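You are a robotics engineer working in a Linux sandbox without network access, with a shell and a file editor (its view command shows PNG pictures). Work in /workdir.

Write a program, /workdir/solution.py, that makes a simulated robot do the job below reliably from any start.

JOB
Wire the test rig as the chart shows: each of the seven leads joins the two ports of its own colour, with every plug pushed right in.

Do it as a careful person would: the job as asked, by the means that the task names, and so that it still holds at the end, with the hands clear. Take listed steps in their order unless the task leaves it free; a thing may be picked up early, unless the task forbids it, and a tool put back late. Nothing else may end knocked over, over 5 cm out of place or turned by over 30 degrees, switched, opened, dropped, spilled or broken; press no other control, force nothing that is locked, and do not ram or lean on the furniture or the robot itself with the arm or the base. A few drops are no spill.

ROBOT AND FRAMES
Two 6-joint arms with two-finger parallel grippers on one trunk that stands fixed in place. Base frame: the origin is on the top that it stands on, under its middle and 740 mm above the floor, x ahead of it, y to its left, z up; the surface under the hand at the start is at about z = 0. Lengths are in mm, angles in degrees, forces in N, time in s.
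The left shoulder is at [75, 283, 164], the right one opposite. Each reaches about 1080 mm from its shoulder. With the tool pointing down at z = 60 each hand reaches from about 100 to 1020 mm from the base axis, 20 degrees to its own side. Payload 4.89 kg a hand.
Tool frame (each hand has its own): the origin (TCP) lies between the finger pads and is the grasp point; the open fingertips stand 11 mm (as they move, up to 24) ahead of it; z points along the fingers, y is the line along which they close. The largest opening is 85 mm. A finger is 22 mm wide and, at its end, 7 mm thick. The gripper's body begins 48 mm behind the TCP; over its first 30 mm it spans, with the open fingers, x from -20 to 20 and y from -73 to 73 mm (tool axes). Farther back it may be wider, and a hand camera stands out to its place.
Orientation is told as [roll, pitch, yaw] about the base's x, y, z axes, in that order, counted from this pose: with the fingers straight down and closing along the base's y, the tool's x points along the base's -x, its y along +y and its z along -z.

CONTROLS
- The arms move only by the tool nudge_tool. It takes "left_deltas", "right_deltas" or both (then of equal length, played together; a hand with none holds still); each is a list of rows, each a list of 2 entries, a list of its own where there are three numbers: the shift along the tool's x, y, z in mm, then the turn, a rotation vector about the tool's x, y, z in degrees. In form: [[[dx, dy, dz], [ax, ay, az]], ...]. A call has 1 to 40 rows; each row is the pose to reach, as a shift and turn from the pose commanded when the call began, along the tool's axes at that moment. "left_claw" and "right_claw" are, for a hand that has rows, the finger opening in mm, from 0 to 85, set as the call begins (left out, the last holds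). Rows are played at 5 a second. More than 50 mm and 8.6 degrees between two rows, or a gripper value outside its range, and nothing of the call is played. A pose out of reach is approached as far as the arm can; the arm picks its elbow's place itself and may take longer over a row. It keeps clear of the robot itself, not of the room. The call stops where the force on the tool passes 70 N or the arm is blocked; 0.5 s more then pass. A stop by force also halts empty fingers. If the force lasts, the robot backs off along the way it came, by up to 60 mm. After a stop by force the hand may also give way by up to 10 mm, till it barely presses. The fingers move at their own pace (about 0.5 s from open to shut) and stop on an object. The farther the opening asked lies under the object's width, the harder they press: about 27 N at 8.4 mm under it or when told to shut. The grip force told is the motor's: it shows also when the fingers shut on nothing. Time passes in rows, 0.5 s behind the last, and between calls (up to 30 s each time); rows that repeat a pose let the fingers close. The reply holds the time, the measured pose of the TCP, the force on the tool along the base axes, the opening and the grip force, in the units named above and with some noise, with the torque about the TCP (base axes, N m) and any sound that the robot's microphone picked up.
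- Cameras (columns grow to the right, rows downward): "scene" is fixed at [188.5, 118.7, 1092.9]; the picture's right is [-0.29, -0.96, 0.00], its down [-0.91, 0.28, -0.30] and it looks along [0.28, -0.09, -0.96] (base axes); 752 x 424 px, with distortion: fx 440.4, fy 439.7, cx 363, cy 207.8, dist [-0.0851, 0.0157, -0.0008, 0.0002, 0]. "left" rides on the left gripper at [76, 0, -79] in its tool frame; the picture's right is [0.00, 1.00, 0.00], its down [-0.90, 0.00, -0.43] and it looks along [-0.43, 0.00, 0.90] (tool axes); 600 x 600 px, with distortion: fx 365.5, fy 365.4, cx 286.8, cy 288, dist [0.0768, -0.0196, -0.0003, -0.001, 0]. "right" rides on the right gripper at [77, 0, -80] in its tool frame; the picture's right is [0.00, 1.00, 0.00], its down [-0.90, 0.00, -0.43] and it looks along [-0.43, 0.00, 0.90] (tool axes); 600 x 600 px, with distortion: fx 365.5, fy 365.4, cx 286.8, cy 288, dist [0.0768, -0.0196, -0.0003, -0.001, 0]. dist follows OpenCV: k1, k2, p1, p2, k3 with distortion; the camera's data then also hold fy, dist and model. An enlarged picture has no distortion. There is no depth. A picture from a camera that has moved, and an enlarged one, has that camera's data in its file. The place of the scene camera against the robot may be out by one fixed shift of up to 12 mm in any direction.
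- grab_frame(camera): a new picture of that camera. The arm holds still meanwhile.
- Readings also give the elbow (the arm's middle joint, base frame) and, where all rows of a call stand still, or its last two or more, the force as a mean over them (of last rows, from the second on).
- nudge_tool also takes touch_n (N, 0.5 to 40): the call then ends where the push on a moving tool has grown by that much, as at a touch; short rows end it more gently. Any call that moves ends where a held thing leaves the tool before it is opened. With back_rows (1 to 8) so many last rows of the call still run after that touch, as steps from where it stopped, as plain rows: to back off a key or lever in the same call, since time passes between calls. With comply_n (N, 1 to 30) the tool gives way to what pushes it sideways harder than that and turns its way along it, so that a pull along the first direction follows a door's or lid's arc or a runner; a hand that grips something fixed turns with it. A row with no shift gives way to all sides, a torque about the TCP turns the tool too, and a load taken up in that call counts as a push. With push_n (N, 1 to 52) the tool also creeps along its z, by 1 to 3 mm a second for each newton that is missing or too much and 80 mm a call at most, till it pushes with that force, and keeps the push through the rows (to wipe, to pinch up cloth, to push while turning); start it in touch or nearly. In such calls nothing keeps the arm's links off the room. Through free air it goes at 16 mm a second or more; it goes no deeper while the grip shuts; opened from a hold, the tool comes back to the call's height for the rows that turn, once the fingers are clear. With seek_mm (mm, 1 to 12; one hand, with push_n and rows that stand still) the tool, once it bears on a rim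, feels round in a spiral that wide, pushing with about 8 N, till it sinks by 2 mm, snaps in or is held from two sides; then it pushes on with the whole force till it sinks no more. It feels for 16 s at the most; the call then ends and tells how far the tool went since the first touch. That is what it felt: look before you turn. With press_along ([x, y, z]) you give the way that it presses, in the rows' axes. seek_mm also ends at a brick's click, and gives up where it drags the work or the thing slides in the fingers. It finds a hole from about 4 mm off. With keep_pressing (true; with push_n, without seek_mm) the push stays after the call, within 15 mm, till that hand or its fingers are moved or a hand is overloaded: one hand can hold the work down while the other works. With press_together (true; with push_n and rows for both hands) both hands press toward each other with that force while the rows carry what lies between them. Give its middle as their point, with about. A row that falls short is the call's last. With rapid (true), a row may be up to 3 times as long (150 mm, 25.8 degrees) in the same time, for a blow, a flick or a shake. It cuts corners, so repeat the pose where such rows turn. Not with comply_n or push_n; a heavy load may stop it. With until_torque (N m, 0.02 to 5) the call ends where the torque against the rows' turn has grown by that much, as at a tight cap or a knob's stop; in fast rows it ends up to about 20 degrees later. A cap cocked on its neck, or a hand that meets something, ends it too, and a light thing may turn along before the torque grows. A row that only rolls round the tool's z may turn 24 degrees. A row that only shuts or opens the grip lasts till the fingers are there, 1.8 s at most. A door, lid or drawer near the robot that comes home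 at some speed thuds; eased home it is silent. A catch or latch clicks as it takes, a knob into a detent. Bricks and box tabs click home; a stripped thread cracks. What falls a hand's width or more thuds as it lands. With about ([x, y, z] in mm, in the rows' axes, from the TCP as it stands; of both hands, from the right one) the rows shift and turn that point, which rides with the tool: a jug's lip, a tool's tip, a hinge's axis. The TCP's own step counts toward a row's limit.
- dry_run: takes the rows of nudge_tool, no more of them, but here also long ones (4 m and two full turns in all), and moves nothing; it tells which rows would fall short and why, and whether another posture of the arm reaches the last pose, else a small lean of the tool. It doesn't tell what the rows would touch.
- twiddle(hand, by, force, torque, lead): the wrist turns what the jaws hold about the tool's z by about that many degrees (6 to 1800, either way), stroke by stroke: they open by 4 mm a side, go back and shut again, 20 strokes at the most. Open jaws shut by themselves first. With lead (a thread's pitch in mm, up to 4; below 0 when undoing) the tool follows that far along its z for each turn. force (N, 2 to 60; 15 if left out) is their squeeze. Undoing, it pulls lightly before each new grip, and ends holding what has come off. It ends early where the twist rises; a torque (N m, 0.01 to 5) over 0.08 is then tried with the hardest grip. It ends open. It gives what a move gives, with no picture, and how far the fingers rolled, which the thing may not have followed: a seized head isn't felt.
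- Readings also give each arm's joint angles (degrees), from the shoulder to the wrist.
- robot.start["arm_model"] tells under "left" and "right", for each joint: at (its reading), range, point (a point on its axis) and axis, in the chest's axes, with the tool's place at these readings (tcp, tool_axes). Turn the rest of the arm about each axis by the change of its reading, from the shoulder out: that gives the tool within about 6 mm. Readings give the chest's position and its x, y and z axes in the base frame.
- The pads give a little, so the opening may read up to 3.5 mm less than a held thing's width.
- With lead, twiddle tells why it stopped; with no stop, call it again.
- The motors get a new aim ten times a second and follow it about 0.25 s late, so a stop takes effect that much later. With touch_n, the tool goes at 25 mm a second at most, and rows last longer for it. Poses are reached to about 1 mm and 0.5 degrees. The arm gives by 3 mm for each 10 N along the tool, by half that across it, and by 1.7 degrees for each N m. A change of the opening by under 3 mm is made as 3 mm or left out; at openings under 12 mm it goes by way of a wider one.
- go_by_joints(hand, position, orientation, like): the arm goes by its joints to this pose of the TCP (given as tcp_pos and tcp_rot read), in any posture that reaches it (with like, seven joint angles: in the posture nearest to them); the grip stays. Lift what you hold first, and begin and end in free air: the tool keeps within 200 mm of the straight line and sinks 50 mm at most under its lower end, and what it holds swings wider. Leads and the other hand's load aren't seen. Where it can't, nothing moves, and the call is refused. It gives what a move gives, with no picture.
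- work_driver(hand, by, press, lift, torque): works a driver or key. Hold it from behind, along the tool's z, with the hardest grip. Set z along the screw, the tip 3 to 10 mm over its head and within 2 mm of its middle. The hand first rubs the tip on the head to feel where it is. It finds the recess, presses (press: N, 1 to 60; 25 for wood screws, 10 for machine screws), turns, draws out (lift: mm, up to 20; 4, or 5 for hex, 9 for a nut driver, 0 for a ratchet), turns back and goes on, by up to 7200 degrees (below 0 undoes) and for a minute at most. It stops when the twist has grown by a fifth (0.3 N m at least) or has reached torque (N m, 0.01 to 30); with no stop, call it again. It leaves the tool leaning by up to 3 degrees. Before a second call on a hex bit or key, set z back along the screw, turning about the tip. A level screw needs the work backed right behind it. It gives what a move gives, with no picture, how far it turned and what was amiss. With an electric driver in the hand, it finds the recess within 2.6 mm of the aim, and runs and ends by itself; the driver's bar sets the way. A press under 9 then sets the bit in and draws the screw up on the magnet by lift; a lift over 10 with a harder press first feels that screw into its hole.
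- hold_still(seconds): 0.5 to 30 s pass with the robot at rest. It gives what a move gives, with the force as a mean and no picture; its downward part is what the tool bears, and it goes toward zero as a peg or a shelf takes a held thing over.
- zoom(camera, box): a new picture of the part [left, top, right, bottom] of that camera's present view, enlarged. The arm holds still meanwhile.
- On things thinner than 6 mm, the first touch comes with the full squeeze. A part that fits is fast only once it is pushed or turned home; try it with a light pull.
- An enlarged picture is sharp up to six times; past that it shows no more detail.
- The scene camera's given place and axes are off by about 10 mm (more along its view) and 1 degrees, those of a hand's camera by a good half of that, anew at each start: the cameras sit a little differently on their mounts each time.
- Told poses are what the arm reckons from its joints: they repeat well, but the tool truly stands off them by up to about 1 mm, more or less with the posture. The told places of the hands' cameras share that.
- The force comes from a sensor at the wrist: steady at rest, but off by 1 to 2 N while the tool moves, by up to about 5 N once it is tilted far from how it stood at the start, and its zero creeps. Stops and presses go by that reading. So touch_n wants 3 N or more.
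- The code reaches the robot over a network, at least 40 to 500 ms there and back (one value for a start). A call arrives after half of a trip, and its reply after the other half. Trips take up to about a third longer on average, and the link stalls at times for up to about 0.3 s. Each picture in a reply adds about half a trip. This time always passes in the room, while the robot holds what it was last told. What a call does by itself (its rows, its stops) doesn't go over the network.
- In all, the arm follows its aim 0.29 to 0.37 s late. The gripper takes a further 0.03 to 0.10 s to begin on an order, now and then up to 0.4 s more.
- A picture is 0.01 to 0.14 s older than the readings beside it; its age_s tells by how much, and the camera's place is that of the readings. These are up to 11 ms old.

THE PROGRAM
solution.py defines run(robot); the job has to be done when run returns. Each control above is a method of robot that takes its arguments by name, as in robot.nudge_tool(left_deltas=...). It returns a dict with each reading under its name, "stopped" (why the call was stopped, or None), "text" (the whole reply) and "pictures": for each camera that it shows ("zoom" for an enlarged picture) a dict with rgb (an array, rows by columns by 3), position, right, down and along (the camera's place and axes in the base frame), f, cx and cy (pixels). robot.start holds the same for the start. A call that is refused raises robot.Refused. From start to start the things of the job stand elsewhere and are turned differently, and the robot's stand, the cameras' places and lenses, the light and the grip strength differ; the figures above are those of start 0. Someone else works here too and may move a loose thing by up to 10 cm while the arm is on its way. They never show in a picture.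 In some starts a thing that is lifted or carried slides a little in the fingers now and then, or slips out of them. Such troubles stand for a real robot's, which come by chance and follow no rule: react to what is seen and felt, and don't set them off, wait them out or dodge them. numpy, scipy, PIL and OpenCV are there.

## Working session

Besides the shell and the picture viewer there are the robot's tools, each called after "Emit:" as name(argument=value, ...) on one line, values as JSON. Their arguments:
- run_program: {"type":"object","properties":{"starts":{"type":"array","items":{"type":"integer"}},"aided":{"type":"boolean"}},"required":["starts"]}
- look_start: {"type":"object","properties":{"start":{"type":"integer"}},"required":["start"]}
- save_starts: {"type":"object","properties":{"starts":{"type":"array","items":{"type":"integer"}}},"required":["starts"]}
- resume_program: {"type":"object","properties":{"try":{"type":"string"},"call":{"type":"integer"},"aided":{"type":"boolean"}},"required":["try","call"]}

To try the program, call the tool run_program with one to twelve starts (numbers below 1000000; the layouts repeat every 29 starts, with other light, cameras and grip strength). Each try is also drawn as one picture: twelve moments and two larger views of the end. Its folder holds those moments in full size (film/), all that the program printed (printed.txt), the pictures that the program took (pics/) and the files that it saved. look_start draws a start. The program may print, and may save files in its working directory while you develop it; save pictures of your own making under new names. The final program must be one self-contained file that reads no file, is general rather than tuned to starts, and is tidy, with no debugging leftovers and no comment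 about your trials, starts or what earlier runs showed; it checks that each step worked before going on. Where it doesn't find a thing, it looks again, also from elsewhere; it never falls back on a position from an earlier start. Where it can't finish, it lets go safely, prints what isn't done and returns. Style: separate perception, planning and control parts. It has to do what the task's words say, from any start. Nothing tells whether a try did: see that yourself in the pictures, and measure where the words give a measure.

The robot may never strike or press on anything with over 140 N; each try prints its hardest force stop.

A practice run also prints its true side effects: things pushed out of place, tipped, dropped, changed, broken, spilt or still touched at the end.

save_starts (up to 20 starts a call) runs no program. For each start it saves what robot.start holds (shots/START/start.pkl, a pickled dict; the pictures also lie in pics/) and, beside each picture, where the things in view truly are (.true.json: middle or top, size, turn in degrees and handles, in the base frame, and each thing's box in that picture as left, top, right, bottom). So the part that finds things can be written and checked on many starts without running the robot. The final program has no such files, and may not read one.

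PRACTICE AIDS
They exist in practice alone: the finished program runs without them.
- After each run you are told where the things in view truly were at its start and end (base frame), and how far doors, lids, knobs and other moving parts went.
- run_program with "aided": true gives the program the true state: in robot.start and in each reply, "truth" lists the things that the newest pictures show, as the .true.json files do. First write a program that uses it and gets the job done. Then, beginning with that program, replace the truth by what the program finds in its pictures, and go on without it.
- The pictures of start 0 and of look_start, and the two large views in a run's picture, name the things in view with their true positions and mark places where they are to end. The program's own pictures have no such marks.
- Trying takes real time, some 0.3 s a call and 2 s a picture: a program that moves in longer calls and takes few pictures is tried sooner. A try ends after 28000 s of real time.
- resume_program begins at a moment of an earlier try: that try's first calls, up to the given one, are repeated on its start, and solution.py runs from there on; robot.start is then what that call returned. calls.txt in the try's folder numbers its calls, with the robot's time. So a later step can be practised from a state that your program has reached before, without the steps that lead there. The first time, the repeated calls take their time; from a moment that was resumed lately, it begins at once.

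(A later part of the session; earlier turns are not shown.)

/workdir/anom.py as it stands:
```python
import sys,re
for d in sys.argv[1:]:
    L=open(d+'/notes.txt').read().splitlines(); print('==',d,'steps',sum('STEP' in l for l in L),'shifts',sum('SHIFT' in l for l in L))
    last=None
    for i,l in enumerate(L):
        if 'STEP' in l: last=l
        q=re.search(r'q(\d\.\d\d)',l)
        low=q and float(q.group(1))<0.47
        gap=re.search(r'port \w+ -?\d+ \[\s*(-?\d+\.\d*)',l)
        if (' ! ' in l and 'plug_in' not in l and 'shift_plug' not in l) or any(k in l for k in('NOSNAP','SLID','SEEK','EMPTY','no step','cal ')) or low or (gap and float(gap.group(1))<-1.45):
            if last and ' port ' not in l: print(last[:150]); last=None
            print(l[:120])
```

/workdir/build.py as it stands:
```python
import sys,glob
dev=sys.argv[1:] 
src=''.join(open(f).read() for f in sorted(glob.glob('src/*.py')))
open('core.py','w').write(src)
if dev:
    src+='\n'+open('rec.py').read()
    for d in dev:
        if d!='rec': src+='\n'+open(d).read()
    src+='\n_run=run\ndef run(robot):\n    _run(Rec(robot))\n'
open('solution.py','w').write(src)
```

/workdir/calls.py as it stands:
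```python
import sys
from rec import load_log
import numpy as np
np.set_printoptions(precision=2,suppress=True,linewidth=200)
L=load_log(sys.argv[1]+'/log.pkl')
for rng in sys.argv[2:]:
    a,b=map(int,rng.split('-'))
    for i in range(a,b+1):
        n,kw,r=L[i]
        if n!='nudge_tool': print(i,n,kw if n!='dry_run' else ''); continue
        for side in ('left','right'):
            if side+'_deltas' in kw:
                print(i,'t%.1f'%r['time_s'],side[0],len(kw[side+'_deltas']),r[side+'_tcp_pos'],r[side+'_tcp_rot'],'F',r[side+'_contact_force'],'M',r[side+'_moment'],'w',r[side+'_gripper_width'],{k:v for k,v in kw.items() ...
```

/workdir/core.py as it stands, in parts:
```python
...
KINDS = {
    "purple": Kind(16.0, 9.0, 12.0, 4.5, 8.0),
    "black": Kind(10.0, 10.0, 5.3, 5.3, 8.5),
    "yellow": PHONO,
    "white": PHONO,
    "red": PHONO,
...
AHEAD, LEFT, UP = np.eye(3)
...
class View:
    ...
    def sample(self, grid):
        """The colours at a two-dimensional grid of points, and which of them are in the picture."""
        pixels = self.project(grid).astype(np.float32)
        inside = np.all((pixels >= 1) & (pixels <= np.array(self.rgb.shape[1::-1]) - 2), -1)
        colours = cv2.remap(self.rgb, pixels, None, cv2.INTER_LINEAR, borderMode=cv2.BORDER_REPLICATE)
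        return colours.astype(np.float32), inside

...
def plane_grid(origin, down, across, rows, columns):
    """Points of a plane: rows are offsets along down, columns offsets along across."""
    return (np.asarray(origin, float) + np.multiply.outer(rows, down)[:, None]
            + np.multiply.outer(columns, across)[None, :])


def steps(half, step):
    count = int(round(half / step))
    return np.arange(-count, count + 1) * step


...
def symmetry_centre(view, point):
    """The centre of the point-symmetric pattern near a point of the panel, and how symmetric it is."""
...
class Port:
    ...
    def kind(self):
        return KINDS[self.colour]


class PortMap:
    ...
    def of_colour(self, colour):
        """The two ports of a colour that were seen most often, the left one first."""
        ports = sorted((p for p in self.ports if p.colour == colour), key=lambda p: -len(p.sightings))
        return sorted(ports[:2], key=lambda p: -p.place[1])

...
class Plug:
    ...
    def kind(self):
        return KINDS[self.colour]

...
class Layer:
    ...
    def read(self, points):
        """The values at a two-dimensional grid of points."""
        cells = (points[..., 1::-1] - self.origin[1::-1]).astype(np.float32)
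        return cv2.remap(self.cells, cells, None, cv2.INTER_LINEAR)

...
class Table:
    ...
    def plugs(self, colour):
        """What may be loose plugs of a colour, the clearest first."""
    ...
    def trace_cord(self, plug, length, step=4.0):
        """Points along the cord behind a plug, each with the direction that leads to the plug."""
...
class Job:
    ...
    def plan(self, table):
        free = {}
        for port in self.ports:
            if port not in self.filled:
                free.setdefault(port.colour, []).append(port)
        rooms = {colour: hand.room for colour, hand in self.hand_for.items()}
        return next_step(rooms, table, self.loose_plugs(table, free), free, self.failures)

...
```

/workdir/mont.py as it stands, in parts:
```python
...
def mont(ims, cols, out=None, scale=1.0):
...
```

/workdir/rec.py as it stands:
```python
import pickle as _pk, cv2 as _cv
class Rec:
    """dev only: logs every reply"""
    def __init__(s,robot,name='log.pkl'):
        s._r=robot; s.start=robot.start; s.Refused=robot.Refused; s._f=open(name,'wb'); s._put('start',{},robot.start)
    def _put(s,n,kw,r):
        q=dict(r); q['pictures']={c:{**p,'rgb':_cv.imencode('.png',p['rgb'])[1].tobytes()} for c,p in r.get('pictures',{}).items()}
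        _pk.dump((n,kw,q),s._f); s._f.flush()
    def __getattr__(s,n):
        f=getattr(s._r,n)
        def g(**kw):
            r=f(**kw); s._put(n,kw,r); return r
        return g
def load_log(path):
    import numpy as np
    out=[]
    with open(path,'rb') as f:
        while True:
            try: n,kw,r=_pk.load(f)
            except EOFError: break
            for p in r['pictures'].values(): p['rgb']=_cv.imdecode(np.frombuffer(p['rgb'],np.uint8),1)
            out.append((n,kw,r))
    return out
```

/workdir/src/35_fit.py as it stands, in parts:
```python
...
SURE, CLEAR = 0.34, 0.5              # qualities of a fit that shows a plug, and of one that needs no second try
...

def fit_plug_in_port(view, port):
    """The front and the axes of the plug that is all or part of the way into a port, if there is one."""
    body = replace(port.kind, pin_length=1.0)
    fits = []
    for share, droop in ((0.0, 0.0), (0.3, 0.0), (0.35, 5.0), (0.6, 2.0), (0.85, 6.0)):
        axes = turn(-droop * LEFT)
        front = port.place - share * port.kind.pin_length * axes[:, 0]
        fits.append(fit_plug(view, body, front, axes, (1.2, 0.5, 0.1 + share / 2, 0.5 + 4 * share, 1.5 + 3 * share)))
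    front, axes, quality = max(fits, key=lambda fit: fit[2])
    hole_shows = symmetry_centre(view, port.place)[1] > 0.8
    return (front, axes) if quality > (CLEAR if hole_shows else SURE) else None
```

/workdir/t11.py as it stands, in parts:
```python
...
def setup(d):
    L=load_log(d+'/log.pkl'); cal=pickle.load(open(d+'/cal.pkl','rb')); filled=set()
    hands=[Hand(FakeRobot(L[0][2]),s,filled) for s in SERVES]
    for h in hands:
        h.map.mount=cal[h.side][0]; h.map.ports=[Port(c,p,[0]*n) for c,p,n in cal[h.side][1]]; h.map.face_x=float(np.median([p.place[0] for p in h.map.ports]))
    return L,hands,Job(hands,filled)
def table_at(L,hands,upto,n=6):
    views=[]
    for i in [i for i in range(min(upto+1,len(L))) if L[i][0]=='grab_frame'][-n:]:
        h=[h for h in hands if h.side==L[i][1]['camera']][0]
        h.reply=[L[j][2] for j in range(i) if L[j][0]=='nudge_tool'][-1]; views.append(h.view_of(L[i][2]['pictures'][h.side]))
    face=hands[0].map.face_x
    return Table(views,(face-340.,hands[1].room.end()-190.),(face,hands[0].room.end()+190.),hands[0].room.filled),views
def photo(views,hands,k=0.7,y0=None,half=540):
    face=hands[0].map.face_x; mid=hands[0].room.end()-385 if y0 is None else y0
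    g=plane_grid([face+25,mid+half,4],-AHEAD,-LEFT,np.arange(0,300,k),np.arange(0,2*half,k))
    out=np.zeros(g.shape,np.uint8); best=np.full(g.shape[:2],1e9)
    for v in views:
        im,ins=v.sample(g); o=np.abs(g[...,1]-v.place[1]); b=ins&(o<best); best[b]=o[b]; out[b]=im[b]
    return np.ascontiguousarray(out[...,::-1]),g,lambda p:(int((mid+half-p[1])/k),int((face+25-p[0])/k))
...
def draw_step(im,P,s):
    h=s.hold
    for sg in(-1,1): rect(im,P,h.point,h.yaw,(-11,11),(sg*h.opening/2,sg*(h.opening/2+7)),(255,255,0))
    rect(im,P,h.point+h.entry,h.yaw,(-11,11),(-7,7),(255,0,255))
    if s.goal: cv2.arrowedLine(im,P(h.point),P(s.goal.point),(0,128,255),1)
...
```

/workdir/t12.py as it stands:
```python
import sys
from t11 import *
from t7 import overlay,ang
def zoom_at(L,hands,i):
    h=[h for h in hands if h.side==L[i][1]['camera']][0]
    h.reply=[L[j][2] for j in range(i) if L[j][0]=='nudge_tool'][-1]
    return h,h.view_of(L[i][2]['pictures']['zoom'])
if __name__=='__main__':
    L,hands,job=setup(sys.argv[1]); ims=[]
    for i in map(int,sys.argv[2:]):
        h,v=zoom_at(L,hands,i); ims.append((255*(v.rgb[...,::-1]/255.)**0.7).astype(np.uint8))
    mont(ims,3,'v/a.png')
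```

```bash
cd /workdir && cat > t18.py <<'E'
import re,glob,pickle
from t12 import *
from multiprocessing import Pool
def one(d):
    L,hands,job=setup(d); out=[]
    for l in open(d+'/notes.txt'):
        m=re.search(r'^ *(\d+)   port (\w+) (-?\d+) (.*)q(\d\.\d\d)',l)
        if m:
            h,v=zoom_at(L,hands,int(m[1])); p=min(h.map.of_colour(m[2]),key=lambda p:abs(p.place[1]-int(m[3])))
            filled=('034' not in d) and ('EMPTY' not in l or '139' in d)
            out.append((d,int(m[1]),m[2],filled,float(m[5]),float(symmetry_centre(v,p.place)[1]),v,p))
    return out
if __name__=='__main__':
    ds=sorted(glob.glob('runs/034*')+glob.glob('runs/033*')+glob.glob('runs/030*'))
    R=sum(Pool(6).map(one,ds),[]); pickle.dump(R,open('ports.pkl','wb'))
    for c in KINDS:
        for f in (False,True):
            a=np.array([(r[4],r[5]) for r in R if r[2]==c and r[3]==f]); print(c,f,len(a),'q %.2f-%.2f sym %.2f-%.2f'%(a[:,0].min(),a[:,0].max(),a[:,1].min(),a[:,1].max()))
    ims=[]
    for f,d in((False,'runs/034_start139'),(True,'runs/033_start139')):
        for r in [r for r in R if r[0]==d][:14]:
            im,_=r[6].sample(plane_grid(r[7].place,-UP,LEFT,steps(20,0.2),steps(20,0.2))); ims.append((255*(im[...,::-1]/255)**0.7).astype(np.uint8))
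    mont(ims,7,'v/a.png')
E
python3 t18.py
```

```text
purple False 15 q 0.25-0.31 sym 0.90-0.95
purple True 46 q 0.51-0.65 sym 0.45-0.76
black False 12 q 0.14-0.27 sym 0.92-0.96
black True 50 q 0.41-0.61 sym 0.62-0.85
yellow False 12 q 0.11-0.30 sym 0.87-0.98
yellow True 46 q 0.60-0.70 sym 0.34-0.76
white False 12 q 0.16-0.24 sym 0.89-0.98
white True 46 q 0.56-0.65 sym 0.10-0.68
red False 12 q 0.14-0.23 sym 0.92-0.98
red True 46 q 0.61-0.70 sym 0.46-0.78
blue False 12 q 0.16-0.39 sym 0.89-0.94
blue True 46 q 0.52-0.67 sym 0.43-0.68
green False 12 q 0.19-0.28 sym 0.77-0.97
green True 46 q 0.54-0.63 sym 0.51-0.85
```

View /workdir/v/a.png

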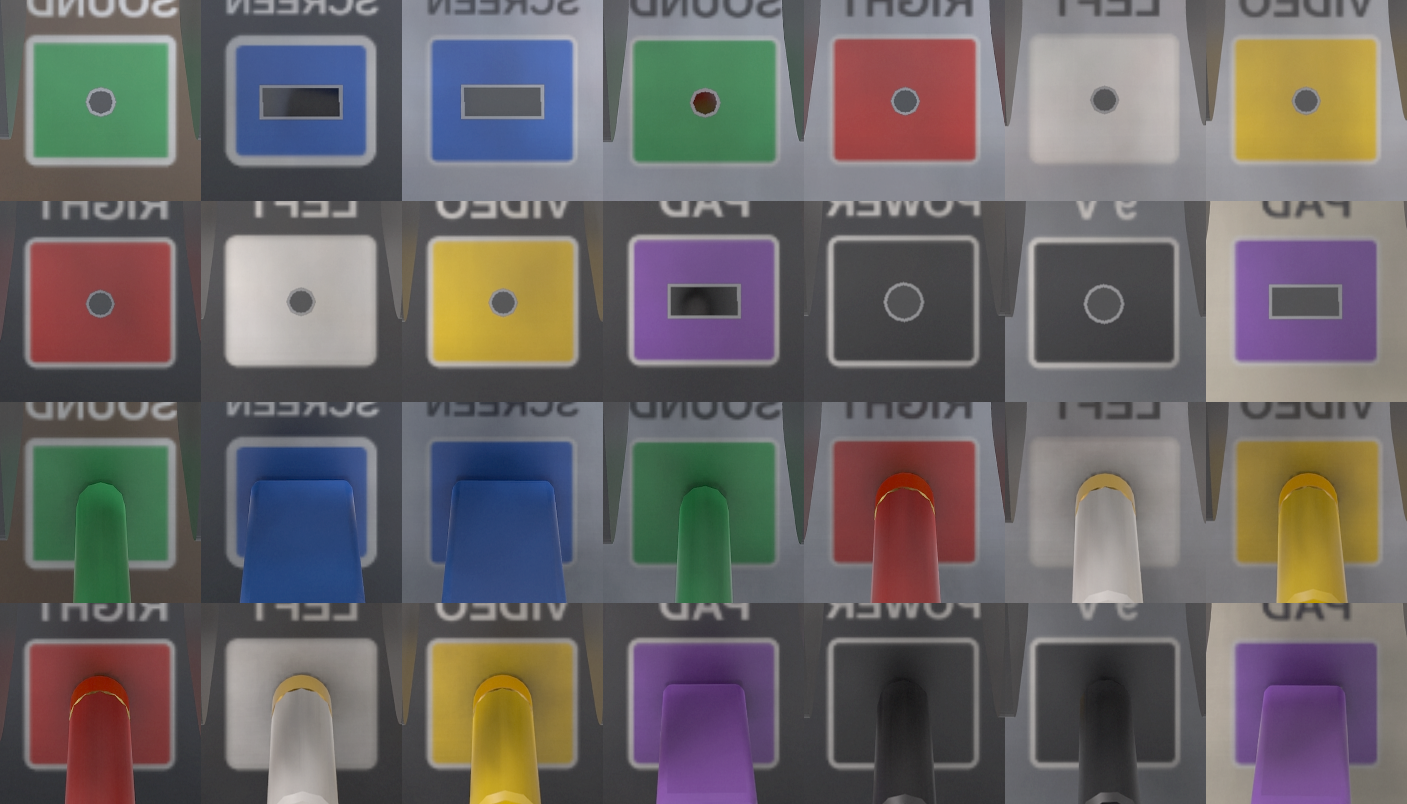

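```bash
cd /workdir && cat > t19.py <<'E'
import pickle
from core import *
R=pickle.load(open('ports.pkl','rb'))
def rim(view,port):
    rim = port.place - port.kind.pin_height / 2 * UP
    image, _ = view.sample(plane_grid(rim, UP, LEFT, steps(1.6, 0.1), steps(0.6, 0.2)))
    profile = np.log(image.mean(1) + 20.0)
    return np.abs(profile[6:] - profile[:-6]).max()
for c in KINDS:
    for f in (False,True):
        a=np.array([rim(r[6],r[7]) for r in R if r[2]==c and r[3]==f]); print(c,f,len(a),'%.2f-%.2f'%(a.min(),a.max()))
E
python3 t19.py
```

```text
purple False 15 0.66-1.31
purple True 46 0.02-0.08
black False 12 0.63-0.89
black True 50 0.03-0.14
yellow False 12 0.63-1.02
yellow True 46 0.04-0.12
white False 12 0.52-1.43
white True 46 0.01-0.03
red False 12 0.59-0.91
red True 46 0.02-0.10
blue False 12 0.65-1.11
blue True 46 0.01-0.07
green False 12 0.57-1.35
green True 46 0.03-0.08
```

```bash
cd /workdir && python3 - <<'E'
def sub(path,old,new):
    s=open(path).read(); assert s.count(old)==1,(path,old,s.count(old)); open(path,'w').write(s.replace(old,new))
sub('src/35_fit.py','''def fit_plug_in_port(view, port):''','''def hole_shows(view, port):
    """Whether the bright lower rim of a port's hole is in sight. Any plug in the port hides it."""
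    rim = port.place - port.kind.pin_height / 2 * UP
    image, _ = view.sample(plane_grid(rim, UP, LEFT, steps(1.6, 0.1), steps(0.6, 0.2)))
    profile = np.log(image.mean(1) + 20.0)
    return np.abs(profile[6:] - profile[:-6]).max() > 0.3


def fit_plug_in_port(view, port):''')
sub('src/35_fit.py','''    hole_shows = symmetry_centre(view, port.place)[1] > 0.8
    return (front, axes) if quality > (CLEAR if hole_shows else SURE) else None''','''    return (front, axes) if quality > (CLEAR if hole_shows(view, port) else SURE) else None''')
E
python3 build.py rec dev.py; cat > t20.py <<'E'
# replay the planner: t20.py RUN call...
from t12 import *
def states(d):
    out={}
    with open(d+'/state.pkl','rb') as f:
        while True:
            try: n,fl=pickle.load(f); out[n]=fl
            except EOFError: return out
def replay(d,calls,draw=True,half=210):
    L,hands,job=setup(d); S=states(d); ims=[]
    for i in calls:
        job.filled.clear(); job.filled.update(job.ports[k] for k in S[i])
        T,views=table_at(L,hands,i); t=time.time()
        free={}
        for p in job.ports:
            if p not in job.filled: free.setdefault(p.colour,[]).append(p)
        print(i,{c:[(p.front[:2].round(),round(p.yaw),round(p.score,2)) for p in T.plugs(c)[:3]] for c in free})
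        s=job.plan(T); print('   ->',s and (s.plug.colour,'port' if s.port else s.goal.point-s.hold.point,s.hold.point,round(s.hold.yaw),s.hold.tilt,round(s.cost,1)),'%.1fs'%(time.time()-t))
        c=s.plug.colour if s else list(free)[0]; pl=T.plugs(c)
        im,g,P=photo(views,hands,0.7,pl[0].front[1]-50 if pl else None,half)
        if pl:
            for q,_ in T.trace_cord(pl[0],300): cv2.circle(im,P(q),1,(0,255,0),-1)
        if s: draw_step(im,P,s)
        ims.append(im)
    mont(ims,3,'v/a.png'); return L,hands,job,T
if __name__=='__main__': replay('runs/'+sys.argv[1],list(map(int,sys.argv[2:])))
E
python3 t20.py 033_start118 247 334 418 578 587 598
```

```text
247 {'purple': [(array([431., 447.]), 9, 0.96), (array([428., 508.]), 18, 0.96)], 'yellow': [(array([392., 162.]), -2, 0.9), (array([391.,  95.]), -1, 0.86), (array([307.,  40.]), 1, 0.48)], 'white': [(array([290., 200.]), -19, 0.76), (array([291., 150.]), -23, 0.75)], 'red': [(array([300.,  39.]), 0, 0.88), (array([301., -27.]), -3, 0.82)], 'blue': [(array([ 369., -186.]), -32, 0.91), (array([301., -28.]), -15, 0.35)], 'green': [(array([ 414., -215.]), 1, 0.87), (array([ 241., -265.]), -141, 0.38)]}
   -> ('purple', 'port', array([409.8, 502.2,   4.5]), 18, 12, np.float64(0.5)) 3.4s
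334 {'purple': [(array([433., 448.]), 13, 0.95)], 'white': [(array([308., 162.]), -12, 0.79), (array([291., 199.]), -21, 0.73)], 'red': [(array([300.,  39.]), 0, 0.88), (array([301., -27.]), -3, 0.82)], 'blue': [(array([ 369., -186.]), -32, 0.92), (array([301., -28.]), -15, 0.35)], 'green': [(array([ 414., -215.]), 1, 0.9), (array([ 235., -309.]), -90, 0.35)]}
   -> ('purple', array([-50.,  60.,   0.]), array([384.5, 436.2,   2. ]), 16, 0, np.float64(37.9)) 2.4s
418 {'purple': [(array([427., 496.]), 21, 0.83)], 'white': [(array([292., 127.]), -62, 0.7)], 'red': [(array([300.,  39.]), 0, 0.89), (array([301., -27.]), -3, 0.81)], 'blue': [(array([ 369., -187.]), -35, 0.91)]}
   -> ('purple', 'port', array([406. , 487.9,   4.5]), 21, 12, np.float64(4.6)) 1.7s
578 {'purple': [(array([425., 512.]), 106, 0.69)]}
   -> None 0.6s
587 {'purple': [(array([425., 512.]), 108, 0.65)]}
   -> None 0.9s
598 {'purple': [(array([426., 511.]), 106, 0.69)]}
   -> None 0.6s
```

View /workdir/v/a.png

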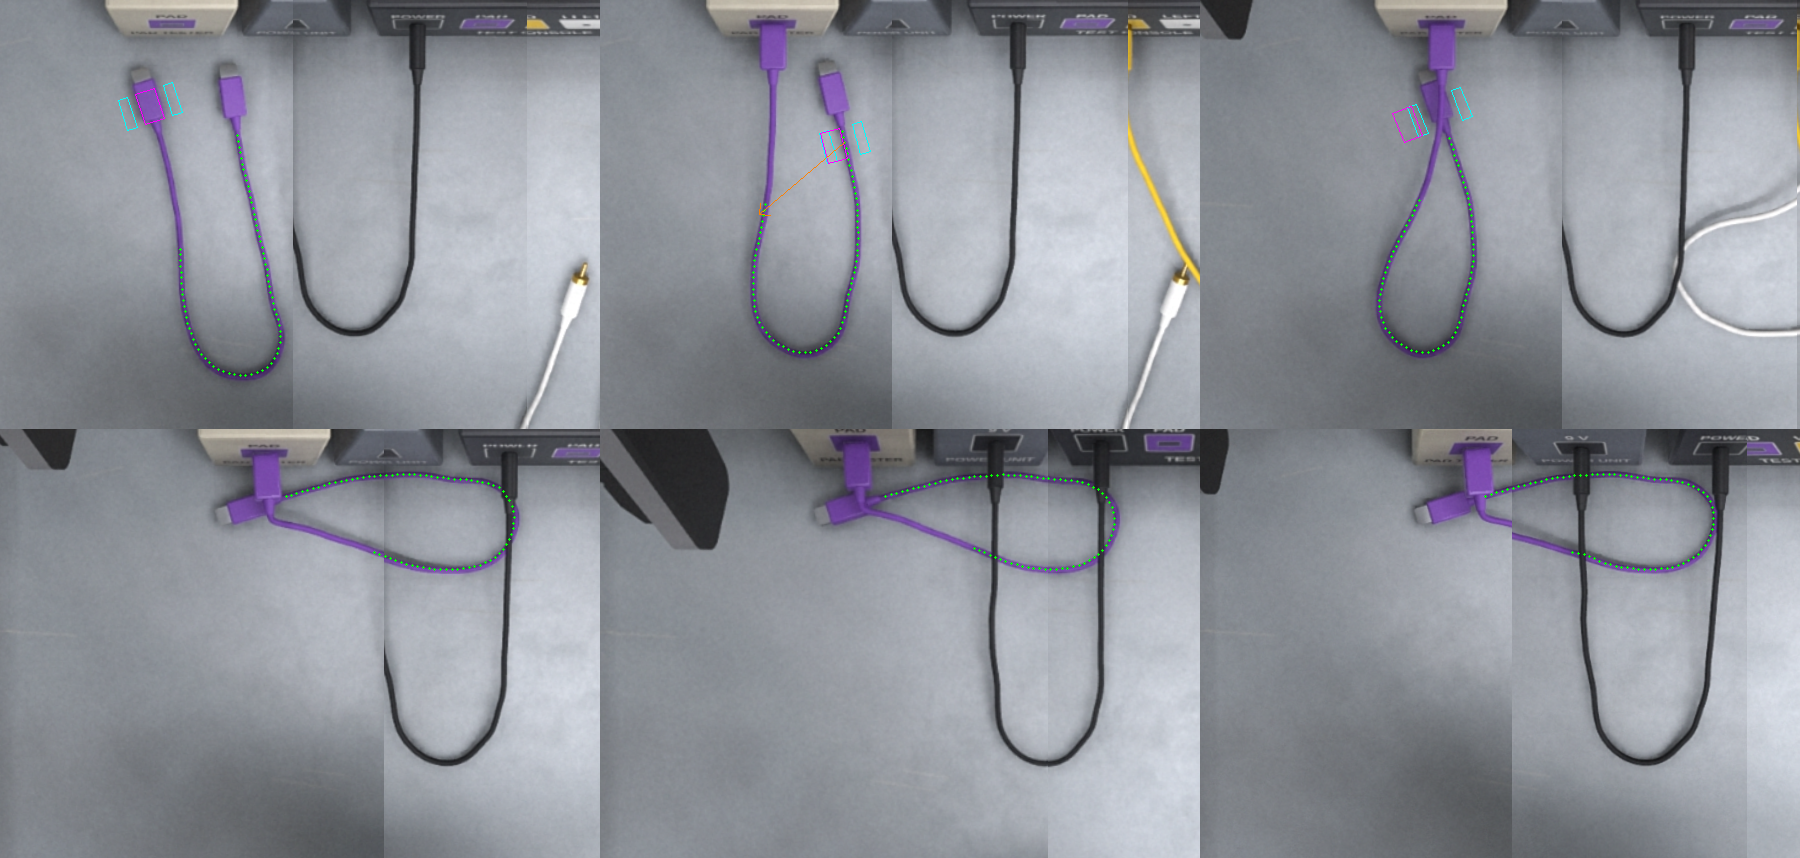

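```bash
cd /workdir && for d in runs/02[678]* runs/03[03]*; do grep -B8 "! start_in" $d/notes.txt | grep -E "STEP|again|fit|SEEK|grip" | cut -c1-130 | sed "s#^#${d:5} #"; done; echo; python3 anom.py runs/033_start{133,121,122,130,143} | grep -v -E "SEEK|cal " | cut -c1-150
```

```text
027_start16  458  ! look_again the plug has slipped
027_start16  472 STEP t778 purple [411.8 289.7] yaw -59 sc 0.89 -> 223 tilt 12 open 26 cost 2.0 sb 19 entry [ 3.1 -5.1]
027_start16  481   grip z 0.9 w 16.0 tilt -1 31.9
027_start16  482   fit [-0.1  0.6 -0. ] [-12.7   0.7] q0.54
027_start16  489   again 0.49 [ 0.7 -0.1  3.5] [9.3 0.4] 0.49 
027_start16  491   SEEK [-0.5  0.4 -0.7] stopped in row 3 (left hand): it sank and bears again, or is held from two sides; the commanded pose 
028_start28  323 STEP t504 purple [360.6 385.1] yaw 23 sc 0.94 -> 385 tilt 4 open 26 cost 2.5 sb 19 entry [0. 0.]
028_start28  332   grip z 1.0 w 15.8 tilt 3 32.8
028_start28  333   fit [-0.1  0.9 -0. ] [-1.6  0. ] q0.57
028_start28  340   again 0.53 [ 0.5 -0.2  0.4] [1. 0.] 0.54 
028_start28  342   SEEK [-1.3  1.3  0. ] stopped in row 3 (left hand): it sank and bears again, or is held from two sides; the commanded pose 
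030_start29  224 STEP t312 purple [474.5 376.7] yaw -0 sc 0.96 -> 172 tilt 12 open 26 cost 0.5 sb 19 entry [0. 0.]
030_start29  233   grip z 0.5 w 16.0 tilt 10 26.7
030_start29  234   fit [-0.3  0.3 -0. ] [-2.   0.1] q0.54
030_start29  241   again 0.5 [0.5 0.  0.4] [1.3 0.1] 0.51 
030_start29  243   SEEK [-0.9  0.2 -0.6] stopped in row 3 (left hand): it sank and bears again, or is held from two sides; the commanded pose 
030_start45  464 STEP t820 purple [407.9 290.7] yaw -58 sc 0.86 -> 223 tilt 12 open 26 cost 14.3 sb 19 entry [  6.4 -10.2]
030_start45  473   grip z 1.3 w 16.0 tilt -2 44.0
030_start45  474   fit [-0.3  0.6 -0. ] [-14.8  -0.6] q0.49
030_start45  478   again 0.46 [ 0.7 -0.3  0.3] [-0.   0.2] 0.48 
030_start45  480   SEEK [ 0.2  0.4 -0.7] stopped in row 3 (left hand): it sank and bears again, or is held from two sides; the commanded pose 
033_start118  213 STEP t464 purple [429.4 443.6] yaw -1 sc 0.96 -> 274 tilt 12 open 26 cost 0.5 sb 19 entry [0. 0.]
033_start118  222   grip z 1.1 w 16.1 tilt 10 32.9
033_start118  223   fit [0.  1.1 0. ] [-1.6  0.2] q0.57
033_start118  230   again 0.5 [0.6 0.2 3.9] [9.3 0.2] 0.52 
033_start118  232   SEEK [-0.2  0.1  0.3] stopped in row 3 (left hand): it sank and bears again, or is held from two sides; the commanded pose 
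033_start121  662   fit [-0.1  0.  -0. ] [-2.6 -0.1] q0.50
033_start121  678 STEP t1861 black [367.1   5.1] yaw -44 sc 0.88 -> 164 tilt 12 open 20 cost 12.5 sb 19 entry [0. 0.]
033_start121  687   grip z 1.4 w 9.9 tilt 9 42.6
033_start121  688   fit [-0.1 -0.1 -0. ] [-3.  0.] q0.63
033_start121  693   again 0.65 [ 1.5  0.2 -0.8] [ 0.5 -0.1] 0.66 
033_start121  695   SEEK [-1.6  1.1 -0.2] stopped in row 3 (left hand): it sank and bears again, or is held from two sides; the commanded pose 
033_start132  496 STEP t1208 purple [403.3 288. ] yaw -60 sc 0.89 -> 223 tilt 12 open 26 cost 8.4 sb 19 entry [  6.  -10.4]
033_start132  505   grip z 0.6 w 15.8 tilt -0 27.6
033_start132  506   fit [-0.1 -0.1 -0. ] [-12.6  -0. ] q0.58
033_start132  510   again 0.5 [0.8 0.5 3.8] [ 9.8 -0.3] 0.52 
033_start132  512   SEEK [-0.6  1.6 -0.5] stopped in row 3 (left hand): it sank and bears again, or is held from two sides; the commanded pose 
033_start143  309 STEP t768 purple [350.  207.9] yaw -35 sc 0.92 -> 123 tilt 12 open 26 cost 0.5 sb 19 entry [0. 0.]
033_start143  318   grip z 0.9 w 16.0 tilt 9 41.1
033_start143  319   fit [-0.1  1.2 -0. ] [-2.6  0.1] q0.61
033_start143  323   again 0.54 [ 1.1 -0.5 -0.4] [ 0.4 -0. ] 0.55 
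033_start143  325   SEEK [-0.7  0.5 -0.4] stopped in row 3 (left hand): it sank and bears again, or is held from two sides; the commanded pose 
033_start143  492 STEP t1256 red [ 430.9 -220.3] yaw -26 sc 0.87 ('SHIFT', array([-50.,   0.,   0.])) tilt 0 open 17 cost 48.0 sb 154 entry [0.
033_start143  501   grip z 0.3 w 2.5 tilt 0 40.7
033_start143  514 STEP t1325 purple [352.2 184.8] yaw -60 sc 0.91 -> 123 tilt 12 open 26 cost 18.5 sb 19 entry [ 9.5 -8.4]
033_start143  523   grip z 0.4 w 16.0 tilt -0 40.4
033_start143  524   fit [0.  1.1 0. ] [-12.1  -0.2] q0.53
033_start143  528   again 0.51 [ 2.2 -0.1 -0.6] [ 0.4 -0.2] 0.56 
033_start143  530   SEEK [-2.5 -0.3  0.4] stopped in row 3 (left hand): it sank and bears again, or is held from two sides; the commanded pose 

== runs/033_start133 steps 27 shifts 11
 347 STEP t956 white [300.5  71.7] yaw 41 sc 0.84 -> 91 tilt 12 open 21 cost 0.5 sb 19 entry [0. 0.]
 465 STEP t1318 purple [399.1 327.8] yaw 5 sc 0.84 ('SHIFT', array([-40., -70.,   0.])) tilt 0 open 17 cost 39.8 sb 50 entry [-7.5 15.4]
 473  ! grip the fingers shut on nothing
 484 STEP t1378 purple [398.6 327.5] yaw 18 sc 0.85 ('SHIFT', array([-20., -80.,   0.])) tilt 0 open 17 cost 41.6 sb 58 entry [-8.8 10.1]
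 492  ! grip the fingers shut on nothing
== runs/033_start121 steps 25 shifts 9
 225 STEP t569 black [398.7 209.8] yaw -5 sc 0.90 -> 248 tilt 12 open 20 cost 0.5 sb 19 entry [0. 0.]
 345 STEP t892 purple [362.3 305.6] yaw -30 sc 0.95 -> 122 tilt 8 open 26 cost 1.5 sb 19 entry [0. 0.]
 461 STEP t1222 black [407.9  13.6] yaw -55 sc 0.72 ('SHIFT', array([-20.,  80.,   0.])) tilt 10 open 17 cost 47.3 sb 50 entry [-16.3  -5. ]
 469  ! grip the fingers shut on nothing
 534 STEP t1438 blue [ 353.9 -198.9] yaw 80 sc 0.93 -> -236 tilt 12 open 30 cost 2.3 sb 19 entry [ 2.  11.8]
 565 STEP t1525 black [444.4  52.2] yaw -20 sc 0.58 ('SHIFT', array([-60.,  60.,   0.])) tilt 0 open 17 cost 47.8 sb 58 entry [-20.3  40.8]
 573  ! grip the fingers shut on nothing
 584 STEP t1580 black [433.6   2.8] yaw -42 sc 0.81 ('SHIFT', array([-20.,  80.,   0.])) tilt 10 open 17 cost 52.0 sb 50 entry [ -7.8 -19.4]
 592  ! grip the fingers shut on nothing
 603 STEP t1635 black [447.6  29.4] yaw -29 sc 0.57 ('SHIFT', array([-60., -50.,   0.])) tilt 10 open 17 cost 47.4 sb 58 entry [-14.2 -15.3]
 611  ! grip the fingers shut on nothing
 622 no step
 678 STEP t1861 black [367.1   5.1] yaw -44 sc 0.88 -> 164 tilt 12 open 20 cost 12.5 sb 19 entry [0. 0.]
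 696  ! start_in the pin doesn't find the hole
== runs/033_start122 steps 21 shifts 7
 400 STEP t981 green [ 416.1 -377.4] yaw -14 sc 0.88 -> -143 tilt 12 open 19 cost 1.3 sb 19 entry [0. 0.]
 418   again 0.5 [4.1 0.1 0.2] [7.1 0.4] 0.65 SLID
 519 STEP t1292 purple [450.4 333.4] yaw 22 sc 0.71 ('SHIFT', array([-50.,  60.,   0.])) tilt 0 open 17 cost 45.5 sb 74 entry [-9.  22.2]
 527  ! grip the fingers shut on nothing
 538 STEP t1345 purple [450.6 323.3] yaw 18 sc 0.75 ('SHIFT', array([-50.,  60.,   0.])) tilt 0 open 17 cost 45.9 sb 58 entry [-12.   17.1]
 546  ! grip the fingers shut on nothing
 557 STEP t1398 purple [448.7 330.3] yaw 29 sc 0.87 ('SHIFT', array([-50.,  40.,   0.])) tilt 10 open 17 cost 39.6 sb 50 entry [-8.9  4.5]
 565  ! grip the fingers shut on nothing
 576 STEP t1449 purple [448.5 331.2] yaw 35 sc 0.86 ('SHIFT', array([-60.,  50.,   0.])) tilt 0 open 17 cost 40.2 sb 66 entry [-7.2  0.6]
 584  ! grip the fingers shut on nothing
 616 STEP t1558 purple [384.4 390.2] yaw 54 sc 0.88 -> 173 tilt 12 open 26 cost 4.0 sb 19 entry [  9.  -21.5]
 621   find [ 6.9 -8.  -0.6] [-1.7 -1.8] q0.45
== runs/033_start130 steps 35 shifts 16
 461 STEP t1119 black [277.8 261.1] yaw 139 sc 0.56 -> 298 tilt 12 open 20 cost 1.6 sb 19 entry [ 1.9 -7. ]
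 466   find [ 0.4  3.  -0.7] [-15.9   3.3] q0.42
 510 STEP t1248 black [419.8 197.5] yaw -10 sc 0.54 ('SHIFT', array([-20.,  80.,   0.])) tilt 0 open 11 cost 44.3 sb 50 entry [1.  7.9]
 518  ! grip the fingers shut on nothing
 550 STEP t1350 black [419.1 177. ] yaw -24 sc 0.65 ('SHIFT', array([-60., -60.,   0.])) tilt 0 open 17 cost 52.1 sb 74 entry [ -9.9 -17.4]
 558  ! grip the fingers shut on nothing
 569 STEP t1400 black [434.  175.4] yaw -18 sc 0.67 ('SHIFT', array([-40., -30.,   0.])) tilt 0 open 17 cost 47.9 sb 98 entry [-10.9 -16.8]
 577  ! grip the fingers shut on nothing
 588 STEP t1451 black [431.3 173.9] yaw -20 sc 0.65 ('SHIFT', array([-60., -60.,   0.])) tilt 0 open 17 cost 53.4 sb 74 entry [-14.2 -15.3]
 596  ! grip the fingers shut on nothing
 607 STEP t1501 black [428.9 170.5] yaw -28 sc 0.67 ('SHIFT', array([10., 80.,  0.])) tilt 0 open 14 cost 55.8 sb 58 entry [-0.7 26.8]
 615  ! grip the fingers shut on nothing
 626 STEP t1551 black [277.8 273.7] yaw 130 sc 0.55 -> 298 tilt 12 open 20 cost 25.7 sb 28 entry [0. 0.]
 631   find [-1.3  4.3  0. ] [-21.6   5.3] q0.40
 635  ! grip the fingers shut on nothing
 646 STEP t1610 black [277.8 273.5] yaw 130 sc 0.55 -> 298 tilt 12 open 20 cost 34.0 sb 19 entry [ 0.8 -7.2]
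 651   find [-0.1  3.2 -0.8] [-15.3   2.6] q0.39
 666 STEP t1670 black [426.8 164.8] yaw -27 sc 0.61 ('SHIFT', array([-60., -60.,   0.])) tilt 0 open 17 cost 58.0 sb 66 entry [-1.7 23.3]
 674  ! grip the fingers shut on nothing
 685 STEP t1720 black [421.8 155. ] yaw -31 sc 0.62 ('SHIFT', array([-70., -40.,   0.])) tilt 0 open 11 cost 50.8 sb 50 entry [-2.8 29.9]
 693  ! grip the fingers shut on nothing
 746 STEP t1881 black [377.  138.9] yaw -60 sc 0.74 ('SHIFT', array([-50.,   0.,   0.])) tilt -10 open 17 cost 76.8 sb 170 entry [-17.1  -0.9]
 758  ! SLACK [268.5 282.1 105.7] [ 6.6 -3.8 -1.9] stopped in row 6 (left hand): the force on the tool changed 
 790 STEP t1993 black [281.3 319.1] yaw 92 sc 0.60 -> 298 tilt 12 open 20 cost 1.7 sb 19 entry [-4.  -0.1]
 795   find [ 0.9  6.2 -0.1] [-20.5   8.4] q0.36
 810 STEP t2050 black [282.3 313.2] yaw 91 sc 0.60 -> 298 tilt 12 open 20 cost 13.8 sb 19 entry [-4.  -0.1]
 815   find [ 2.8  6.6 -0.4] [-18.4   6.7] q0.37
 851 STEP t2160 black [271.6 129.5] yaw -89 sc 0.68 ('SHIFT', array([-20.,  50.,   0.])) tilt -30 open 17 cost 78.6 sb 192 entry [-7.2  3.5]
 863  ! SLACK [260.9 356.1  30.5] [-1.9 -3.   0.7] 
 865  ! SLACK [260.9 356.2  30.4] [-1.9 -3.1  0.6] 
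 867  ! SLACK [260.9 356.2  30.4] [-1.9 -3.1  0.5] 
 869  ! SLACK [260.9 356.2  30.4] [-1.9 -3.1  0.8] 
== runs/033_start143 steps 25 shifts 9
 309 STEP t768 purple [350.  207.9] yaw -35 sc 0.92 -> 123 tilt 12 open 26 cost 0.5 sb 19 entry [0. 0.]
 326  ! start_in the pin doesn't find the hole
 514 STEP t1325 purple [352.2 184.8] yaw -60 sc 0.91 -> 123 tilt 12 open 26 cost 18.5 sb 19 entry [ 9.5 -8.4]
 519   find [ 0.1 -0.7  0.3] [-12.   -1.7] q0.46
 531  ! start_in the pin doesn't find the hole
 545 STEP t1417 purple [363.8 179.5] yaw -56 sc 0.90 -> 123 tilt 12 open 26 cost 14.3 sb 19 entry [10.  -0.5]
 691 STEP t1858 blue [ 325.  -215.5] yaw -11 sc 0.80 -> -236 tilt 12 open 30 cost 0.5 sb 19 entry [0. 0.]
 697   find [2.7 0.1 0. ] [-1.3 -0. ] q0.43
```

```bash
cd /workdir && python3 calls.py runs/033_start130 857-871 | cut -c1-200; python3 - <<'E'
from rec import load_log
L=load_log('runs/033_start130/log.pkl')
print([l for l in L[863][2]['text'].splitlines() if 'reach' in l or 'joint' in l])
for d,i in (('033_start118',232),('033_start132',512),('033_start143',325),('033_start143',530),('033_start121',695),('030_start29',243),('028_start28',342),('030_start45',480)):
    L=load_log('runs/'+d+'/log.pkl'); print(d)
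    for j in range(i-2,i+2):
        r=L[j][2]
        if L[j][0]=='nudge_tool': print('  ',j,r['left_tcp_pos'],r['left_tcp_rot'],r['left_contact_force'],r['left_moment'],r['left_gripper_width'],[l[:200] for l in r['text'].splitlines() if 'touch' in l or 'seek' in l][:1] if j==i else '')
E
```

```text
857 t2172.4 l 8 [270.2, 334.4, 26.3] [0.1, 30.0, 64.4] F [-1.8, -2.5, 1.3] M [0.39, -0.27, 0.09] w 16.8 {'touch_n': 4.5}  row 8 (left hand): the force on the tool changed 
858 t2173.3 l 1 [270.1, 334.3, 26.3] [0.2, 30.0, 64.4] F [-2.2, -2.4, 0.7] M [0.36, -0.28, 0.1] w 16.8 {}  
859 t2174.7 l 2 [270.1, 334.3, 26.4] [0.1, 30.0, 64.4] F [-2.4, -2.9, 1.2] M [0.4, -0.32, 0.11] w 2.4 {'left_claw': 0.0}  
860 t2176.8 l 8 [260.9, 356.1, 30.6] [0.1, 30.0, 64.4] F [-2.0, -3.2, 0.7] M [0.44, -0.27, 0.06] w 2.4 {'touch_n': 6.0}  
861 t2177.7 l 1 [261.2, 356.3, 27.3] [-0.4, 30.0, 64.1] F [-1.8, -2.6, 0.5] M [0.37, -0.23, 0.07] w 2.4 {'touch_n': 5.0}  
862 t2179.1 l 2 [261.2, 356.3, 27.3] [-0.4, 30.0, 64.1] F [-1.9, -2.8, 0.6] M [0.41, -0.25, 0.07] w 14.4 {'left_claw': 14.0}  
863 t2180.0 l 6 [260.9, 356.1, 30.5] [-0.4, 30.0, 64.1] F [-1.9, -3.0, 0.7] M [0.43, -0.25, 0.06] w 14.4 {'touch_n': 8.0}  
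864 t2181.0 l 3 [260.9, 356.2, 30.4] [-0.4, 30.0, 64.1] F [-1.8, -2.9, 0.7] M [0.41, -0.24, 0.07] w 14.4 {'touch_n': np.float64(9.619392214170771)}  
865 t2182.0 l 6 [260.9, 356.2, 30.4] [-0.4, 30.0, 64.1] F [-1.9, -3.1, 0.6] M [0.45, -0.24, 0.06] w 14.4 {'touch_n': 8.0}  
866 t2182.9 l 3 [260.9, 356.2, 30.4] [-0.4, 30.0, 64.1] F [-1.8, -3.0, 0.4] M [0.42, -0.23, 0.06] w 14.4 {'touch_n': np.float64(9.685105154537656)}  
867 t2183.9 l 6 [260.9, 356.2, 30.4] [-0.4, 30.0, 64.1] F [-1.9, -3.1, 0.5] M [0.45, -0.24, 0.06] w 14.4 {'touch_n': 8.0}  
868 t2184.9 l 3 [260.9, 356.2, 30.4] [-0.4, 30.0, 64.1] F [-1.7, -2.9, 0.7] M [0.43, -0.23, 0.05] w 14.4 {'touch_n': np.float64(9.670149860700514)}  
869 t2185.8 l 6 [260.9, 356.2, 30.4] [-0.4, 30.0, 64.1] F [-1.9, -3.1, 0.8] M [0.46, -0.25, 0.06] w 14.4 {'touch_n': 8.0}  
870 t2186.8 l 3 [260.9, 356.2, 30.4] [-0.4, 30.0, 64.1] F [-1.6, -2.8, 0.6] M [0.41, -0.22, 0.05] w 14.4 {'touch_n': np.float64(9.722902093797257)}  
871 t2200.7 l 9 [433.6, 385.8, 224.0] [-0.2, 25.4, 0.0] F [-0.7, -2.1, 0.4] M [0.32, -0.12, -0.16] w 84.8 {'touch_n': 10.0, 'left_claw': 85.0, 'right_claw': 85.0}  
871 t2200.7 r 9 [432.3, -57.5, 224.9] [0.0, 25.0, 0.0] F [0.9, 1.4, 0.4] M [-0.23, 0.04, 0.05] w 85.2 {'touch_n': 10.0, 'left_claw': 85.0, 'right_claw': 85.0}  
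['left_joint angles: [-41.8, -20.6, 0.0, 155.1, 106.6, 78.7, 19.6]', "left hand out of reach, approached as far as the arm can: row 1 (row 1: the arm would meet the robot's body; short by 11.0 mm and 0.0 degrees)", 'right_joint angles: [-12.5, -1.7, 0.0, 107.0, 80.8, 95.2, -11.3]', "left joints allow a turn about the tool's z of: [0.0, -150.0]"]
033_start118
   231 [430.8, 272.4, 63.1] [-0.1, -11.2, -0.1] [-11.9, 1.2, 3.6] [-0.1, 0.22, -0.01] 16.1 
   232 [431.0, 272.4, 63.2] [1.5, -11.1, -1.1] [-0.2, 0.1, 0.3] [-0.11, 0.16, -0.02] 16.1 ['the left tool went since the first touch: [0.2, 0.0, 0.1]']
   233 [431.1, 272.3, 63.4] [1.6, -10.7, -1.1] [-9.7, 2.0, 2.9] [-0.11, 0.28, 0.03] 16.1 
033_start132
   511 [482.0, 222.8, 57.9] [-1.3, -11.9, 0.0] [-12.3, -0.9, 2.3] [0.06, 0.03, -0.03] 15.8 
   512 [482.4, 221.9, 58.2] [-1.8, -11.8, 1.1] [-0.6, 1.6, -0.5] [-0.02, -0.05, 0.01] 15.8 ['the left tool went since the first touch: [0.2, -0.7, 0.1]']
   513 [482.5, 221.9, 58.4] [-1.8, -11.4, 1.0] [-12.9, 2.4, 2.9] [-0.04, 0.03, 0.01] 15.8 
033_start143
   324 [432.8, 121.9, 62.6] [-0.1, -10.9, 0.1] [-13.3, 1.4, 3.5] [-0.11, 0.14, -0.02] 16.0 
   325 [432.8, 122.0, 62.4] [1.3, -11.3, -1.0] [-0.7, 0.5, -0.4] [-0.14, -0.05, -0.06] 16.0 ['the left tool went since the first touch: [0.0, 0.1, -0.2]']
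   326 [433.1, 122.0, 62.7] [1.4, -10.8, -1.0] [-12.6, 2.0, 2.6] [-0.09, 0.02, 0.0] 16.0 
033_start143
   529 [433.3, 122.5, 57.7] [0.3, -11.4, -0.1] [-13.9, 0.2, 3.9] [-0.05, -0.06, -0.04] 16.0 
   530 [433.5, 122.3, 57.7] [1.3, -11.4, -0.7] [-2.5, -0.3, 0.4] [-0.07, -0.16, -0.07] 16.0 ['the left tool went since the first touch: [0.2, -0.2, 0.0]']
   531 [433.7, 122.3, 57.9] [1.4, -11.0, -0.8] [-12.9, 1.6, 3.5] [-0.04, -0.02, -0.01] 16.0 
033_start121
   694 [430.2, 164.1, 62.6] [0.2, -11.2, -0.1] [-12.6, -1.0, 2.1] [-0.08, -0.03, -0.04] 9.9 
   695 [430.8, 163.2, 62.3] [-0.2, -11.4, 0.9] [-1.6, 1.1, -0.2] [-0.04, -0.1, 0.04] 9.9 ['the left tool went since the first touch: [0.3, -0.7, -0.1]']
   696 [430.9, 163.2, 62.5] [-0.1, -11.0, 0.9] [-10.9, 1.6, 3.1] [-0.01, -0.06, 0.05] 9.9 
030_start29
   242 [480.1, 172.5, 62.4] [-0.1, -11.5, -0.3] [-12.0, -0.2, 1.8] [-0.12, 0.07, -0.04] 16.0 
   243 [480.3, 172.2, 62.5] [-1.0, -11.4, 0.7] [-0.9, 0.2, -0.6] [-0.01, 0.02, 0.02] 16.0 ['the left tool went since the first touch: [0.1, -0.3, 0.0]']
   244 [480.4, 172.3, 62.7] [-1.0, -11.0, 0.7] [-10.3, 1.1, 2.1] [-0.07, 0.09, 0.02] 16.0 
028_start28
   341 [433.7, 384.5, 62.2] [-0.1, -3.8, 0.2] [-14.1, 0.6, 3.5] [-0.1, -0.1, 0.01] 15.8 
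   342 [433.8, 384.6, 62.2] [1.8, -3.8, -0.6] [-1.3, 1.3, 0.0] [-0.2, -0.22, -0.02] 15.8 ['the left tool went since the first touch: [0.2, 0.0, 0.0]']
   343 [434.0, 384.5, 62.4] [1.8, -3.4, -0.5] [-12.9, 2.0, 2.6] [-0.23, -0.06, 0.01] 15.8 
030_start45
   479 [479.4, 220.7, 58.3] [4.6, -11.0, -0.5] [-13.9, -0.1, 1.4] [-0.13, 0.34, -0.07] 16.0 
   480 [479.2, 220.6, 57.9] [3.7, -11.7, 0.3] [0.2, 0.4, -0.7] [-0.07, 0.15, -0.04] 16.0 ['the left tool went since the first touch: [-0.1, -0.1, -0.4]']
   481 [479.2, 220.6, 57.9] [3.7, -11.7, 0.3] [-0.8, 0.1, -1.3] [-0.04, 0.1, -0.04] 16.0 
```

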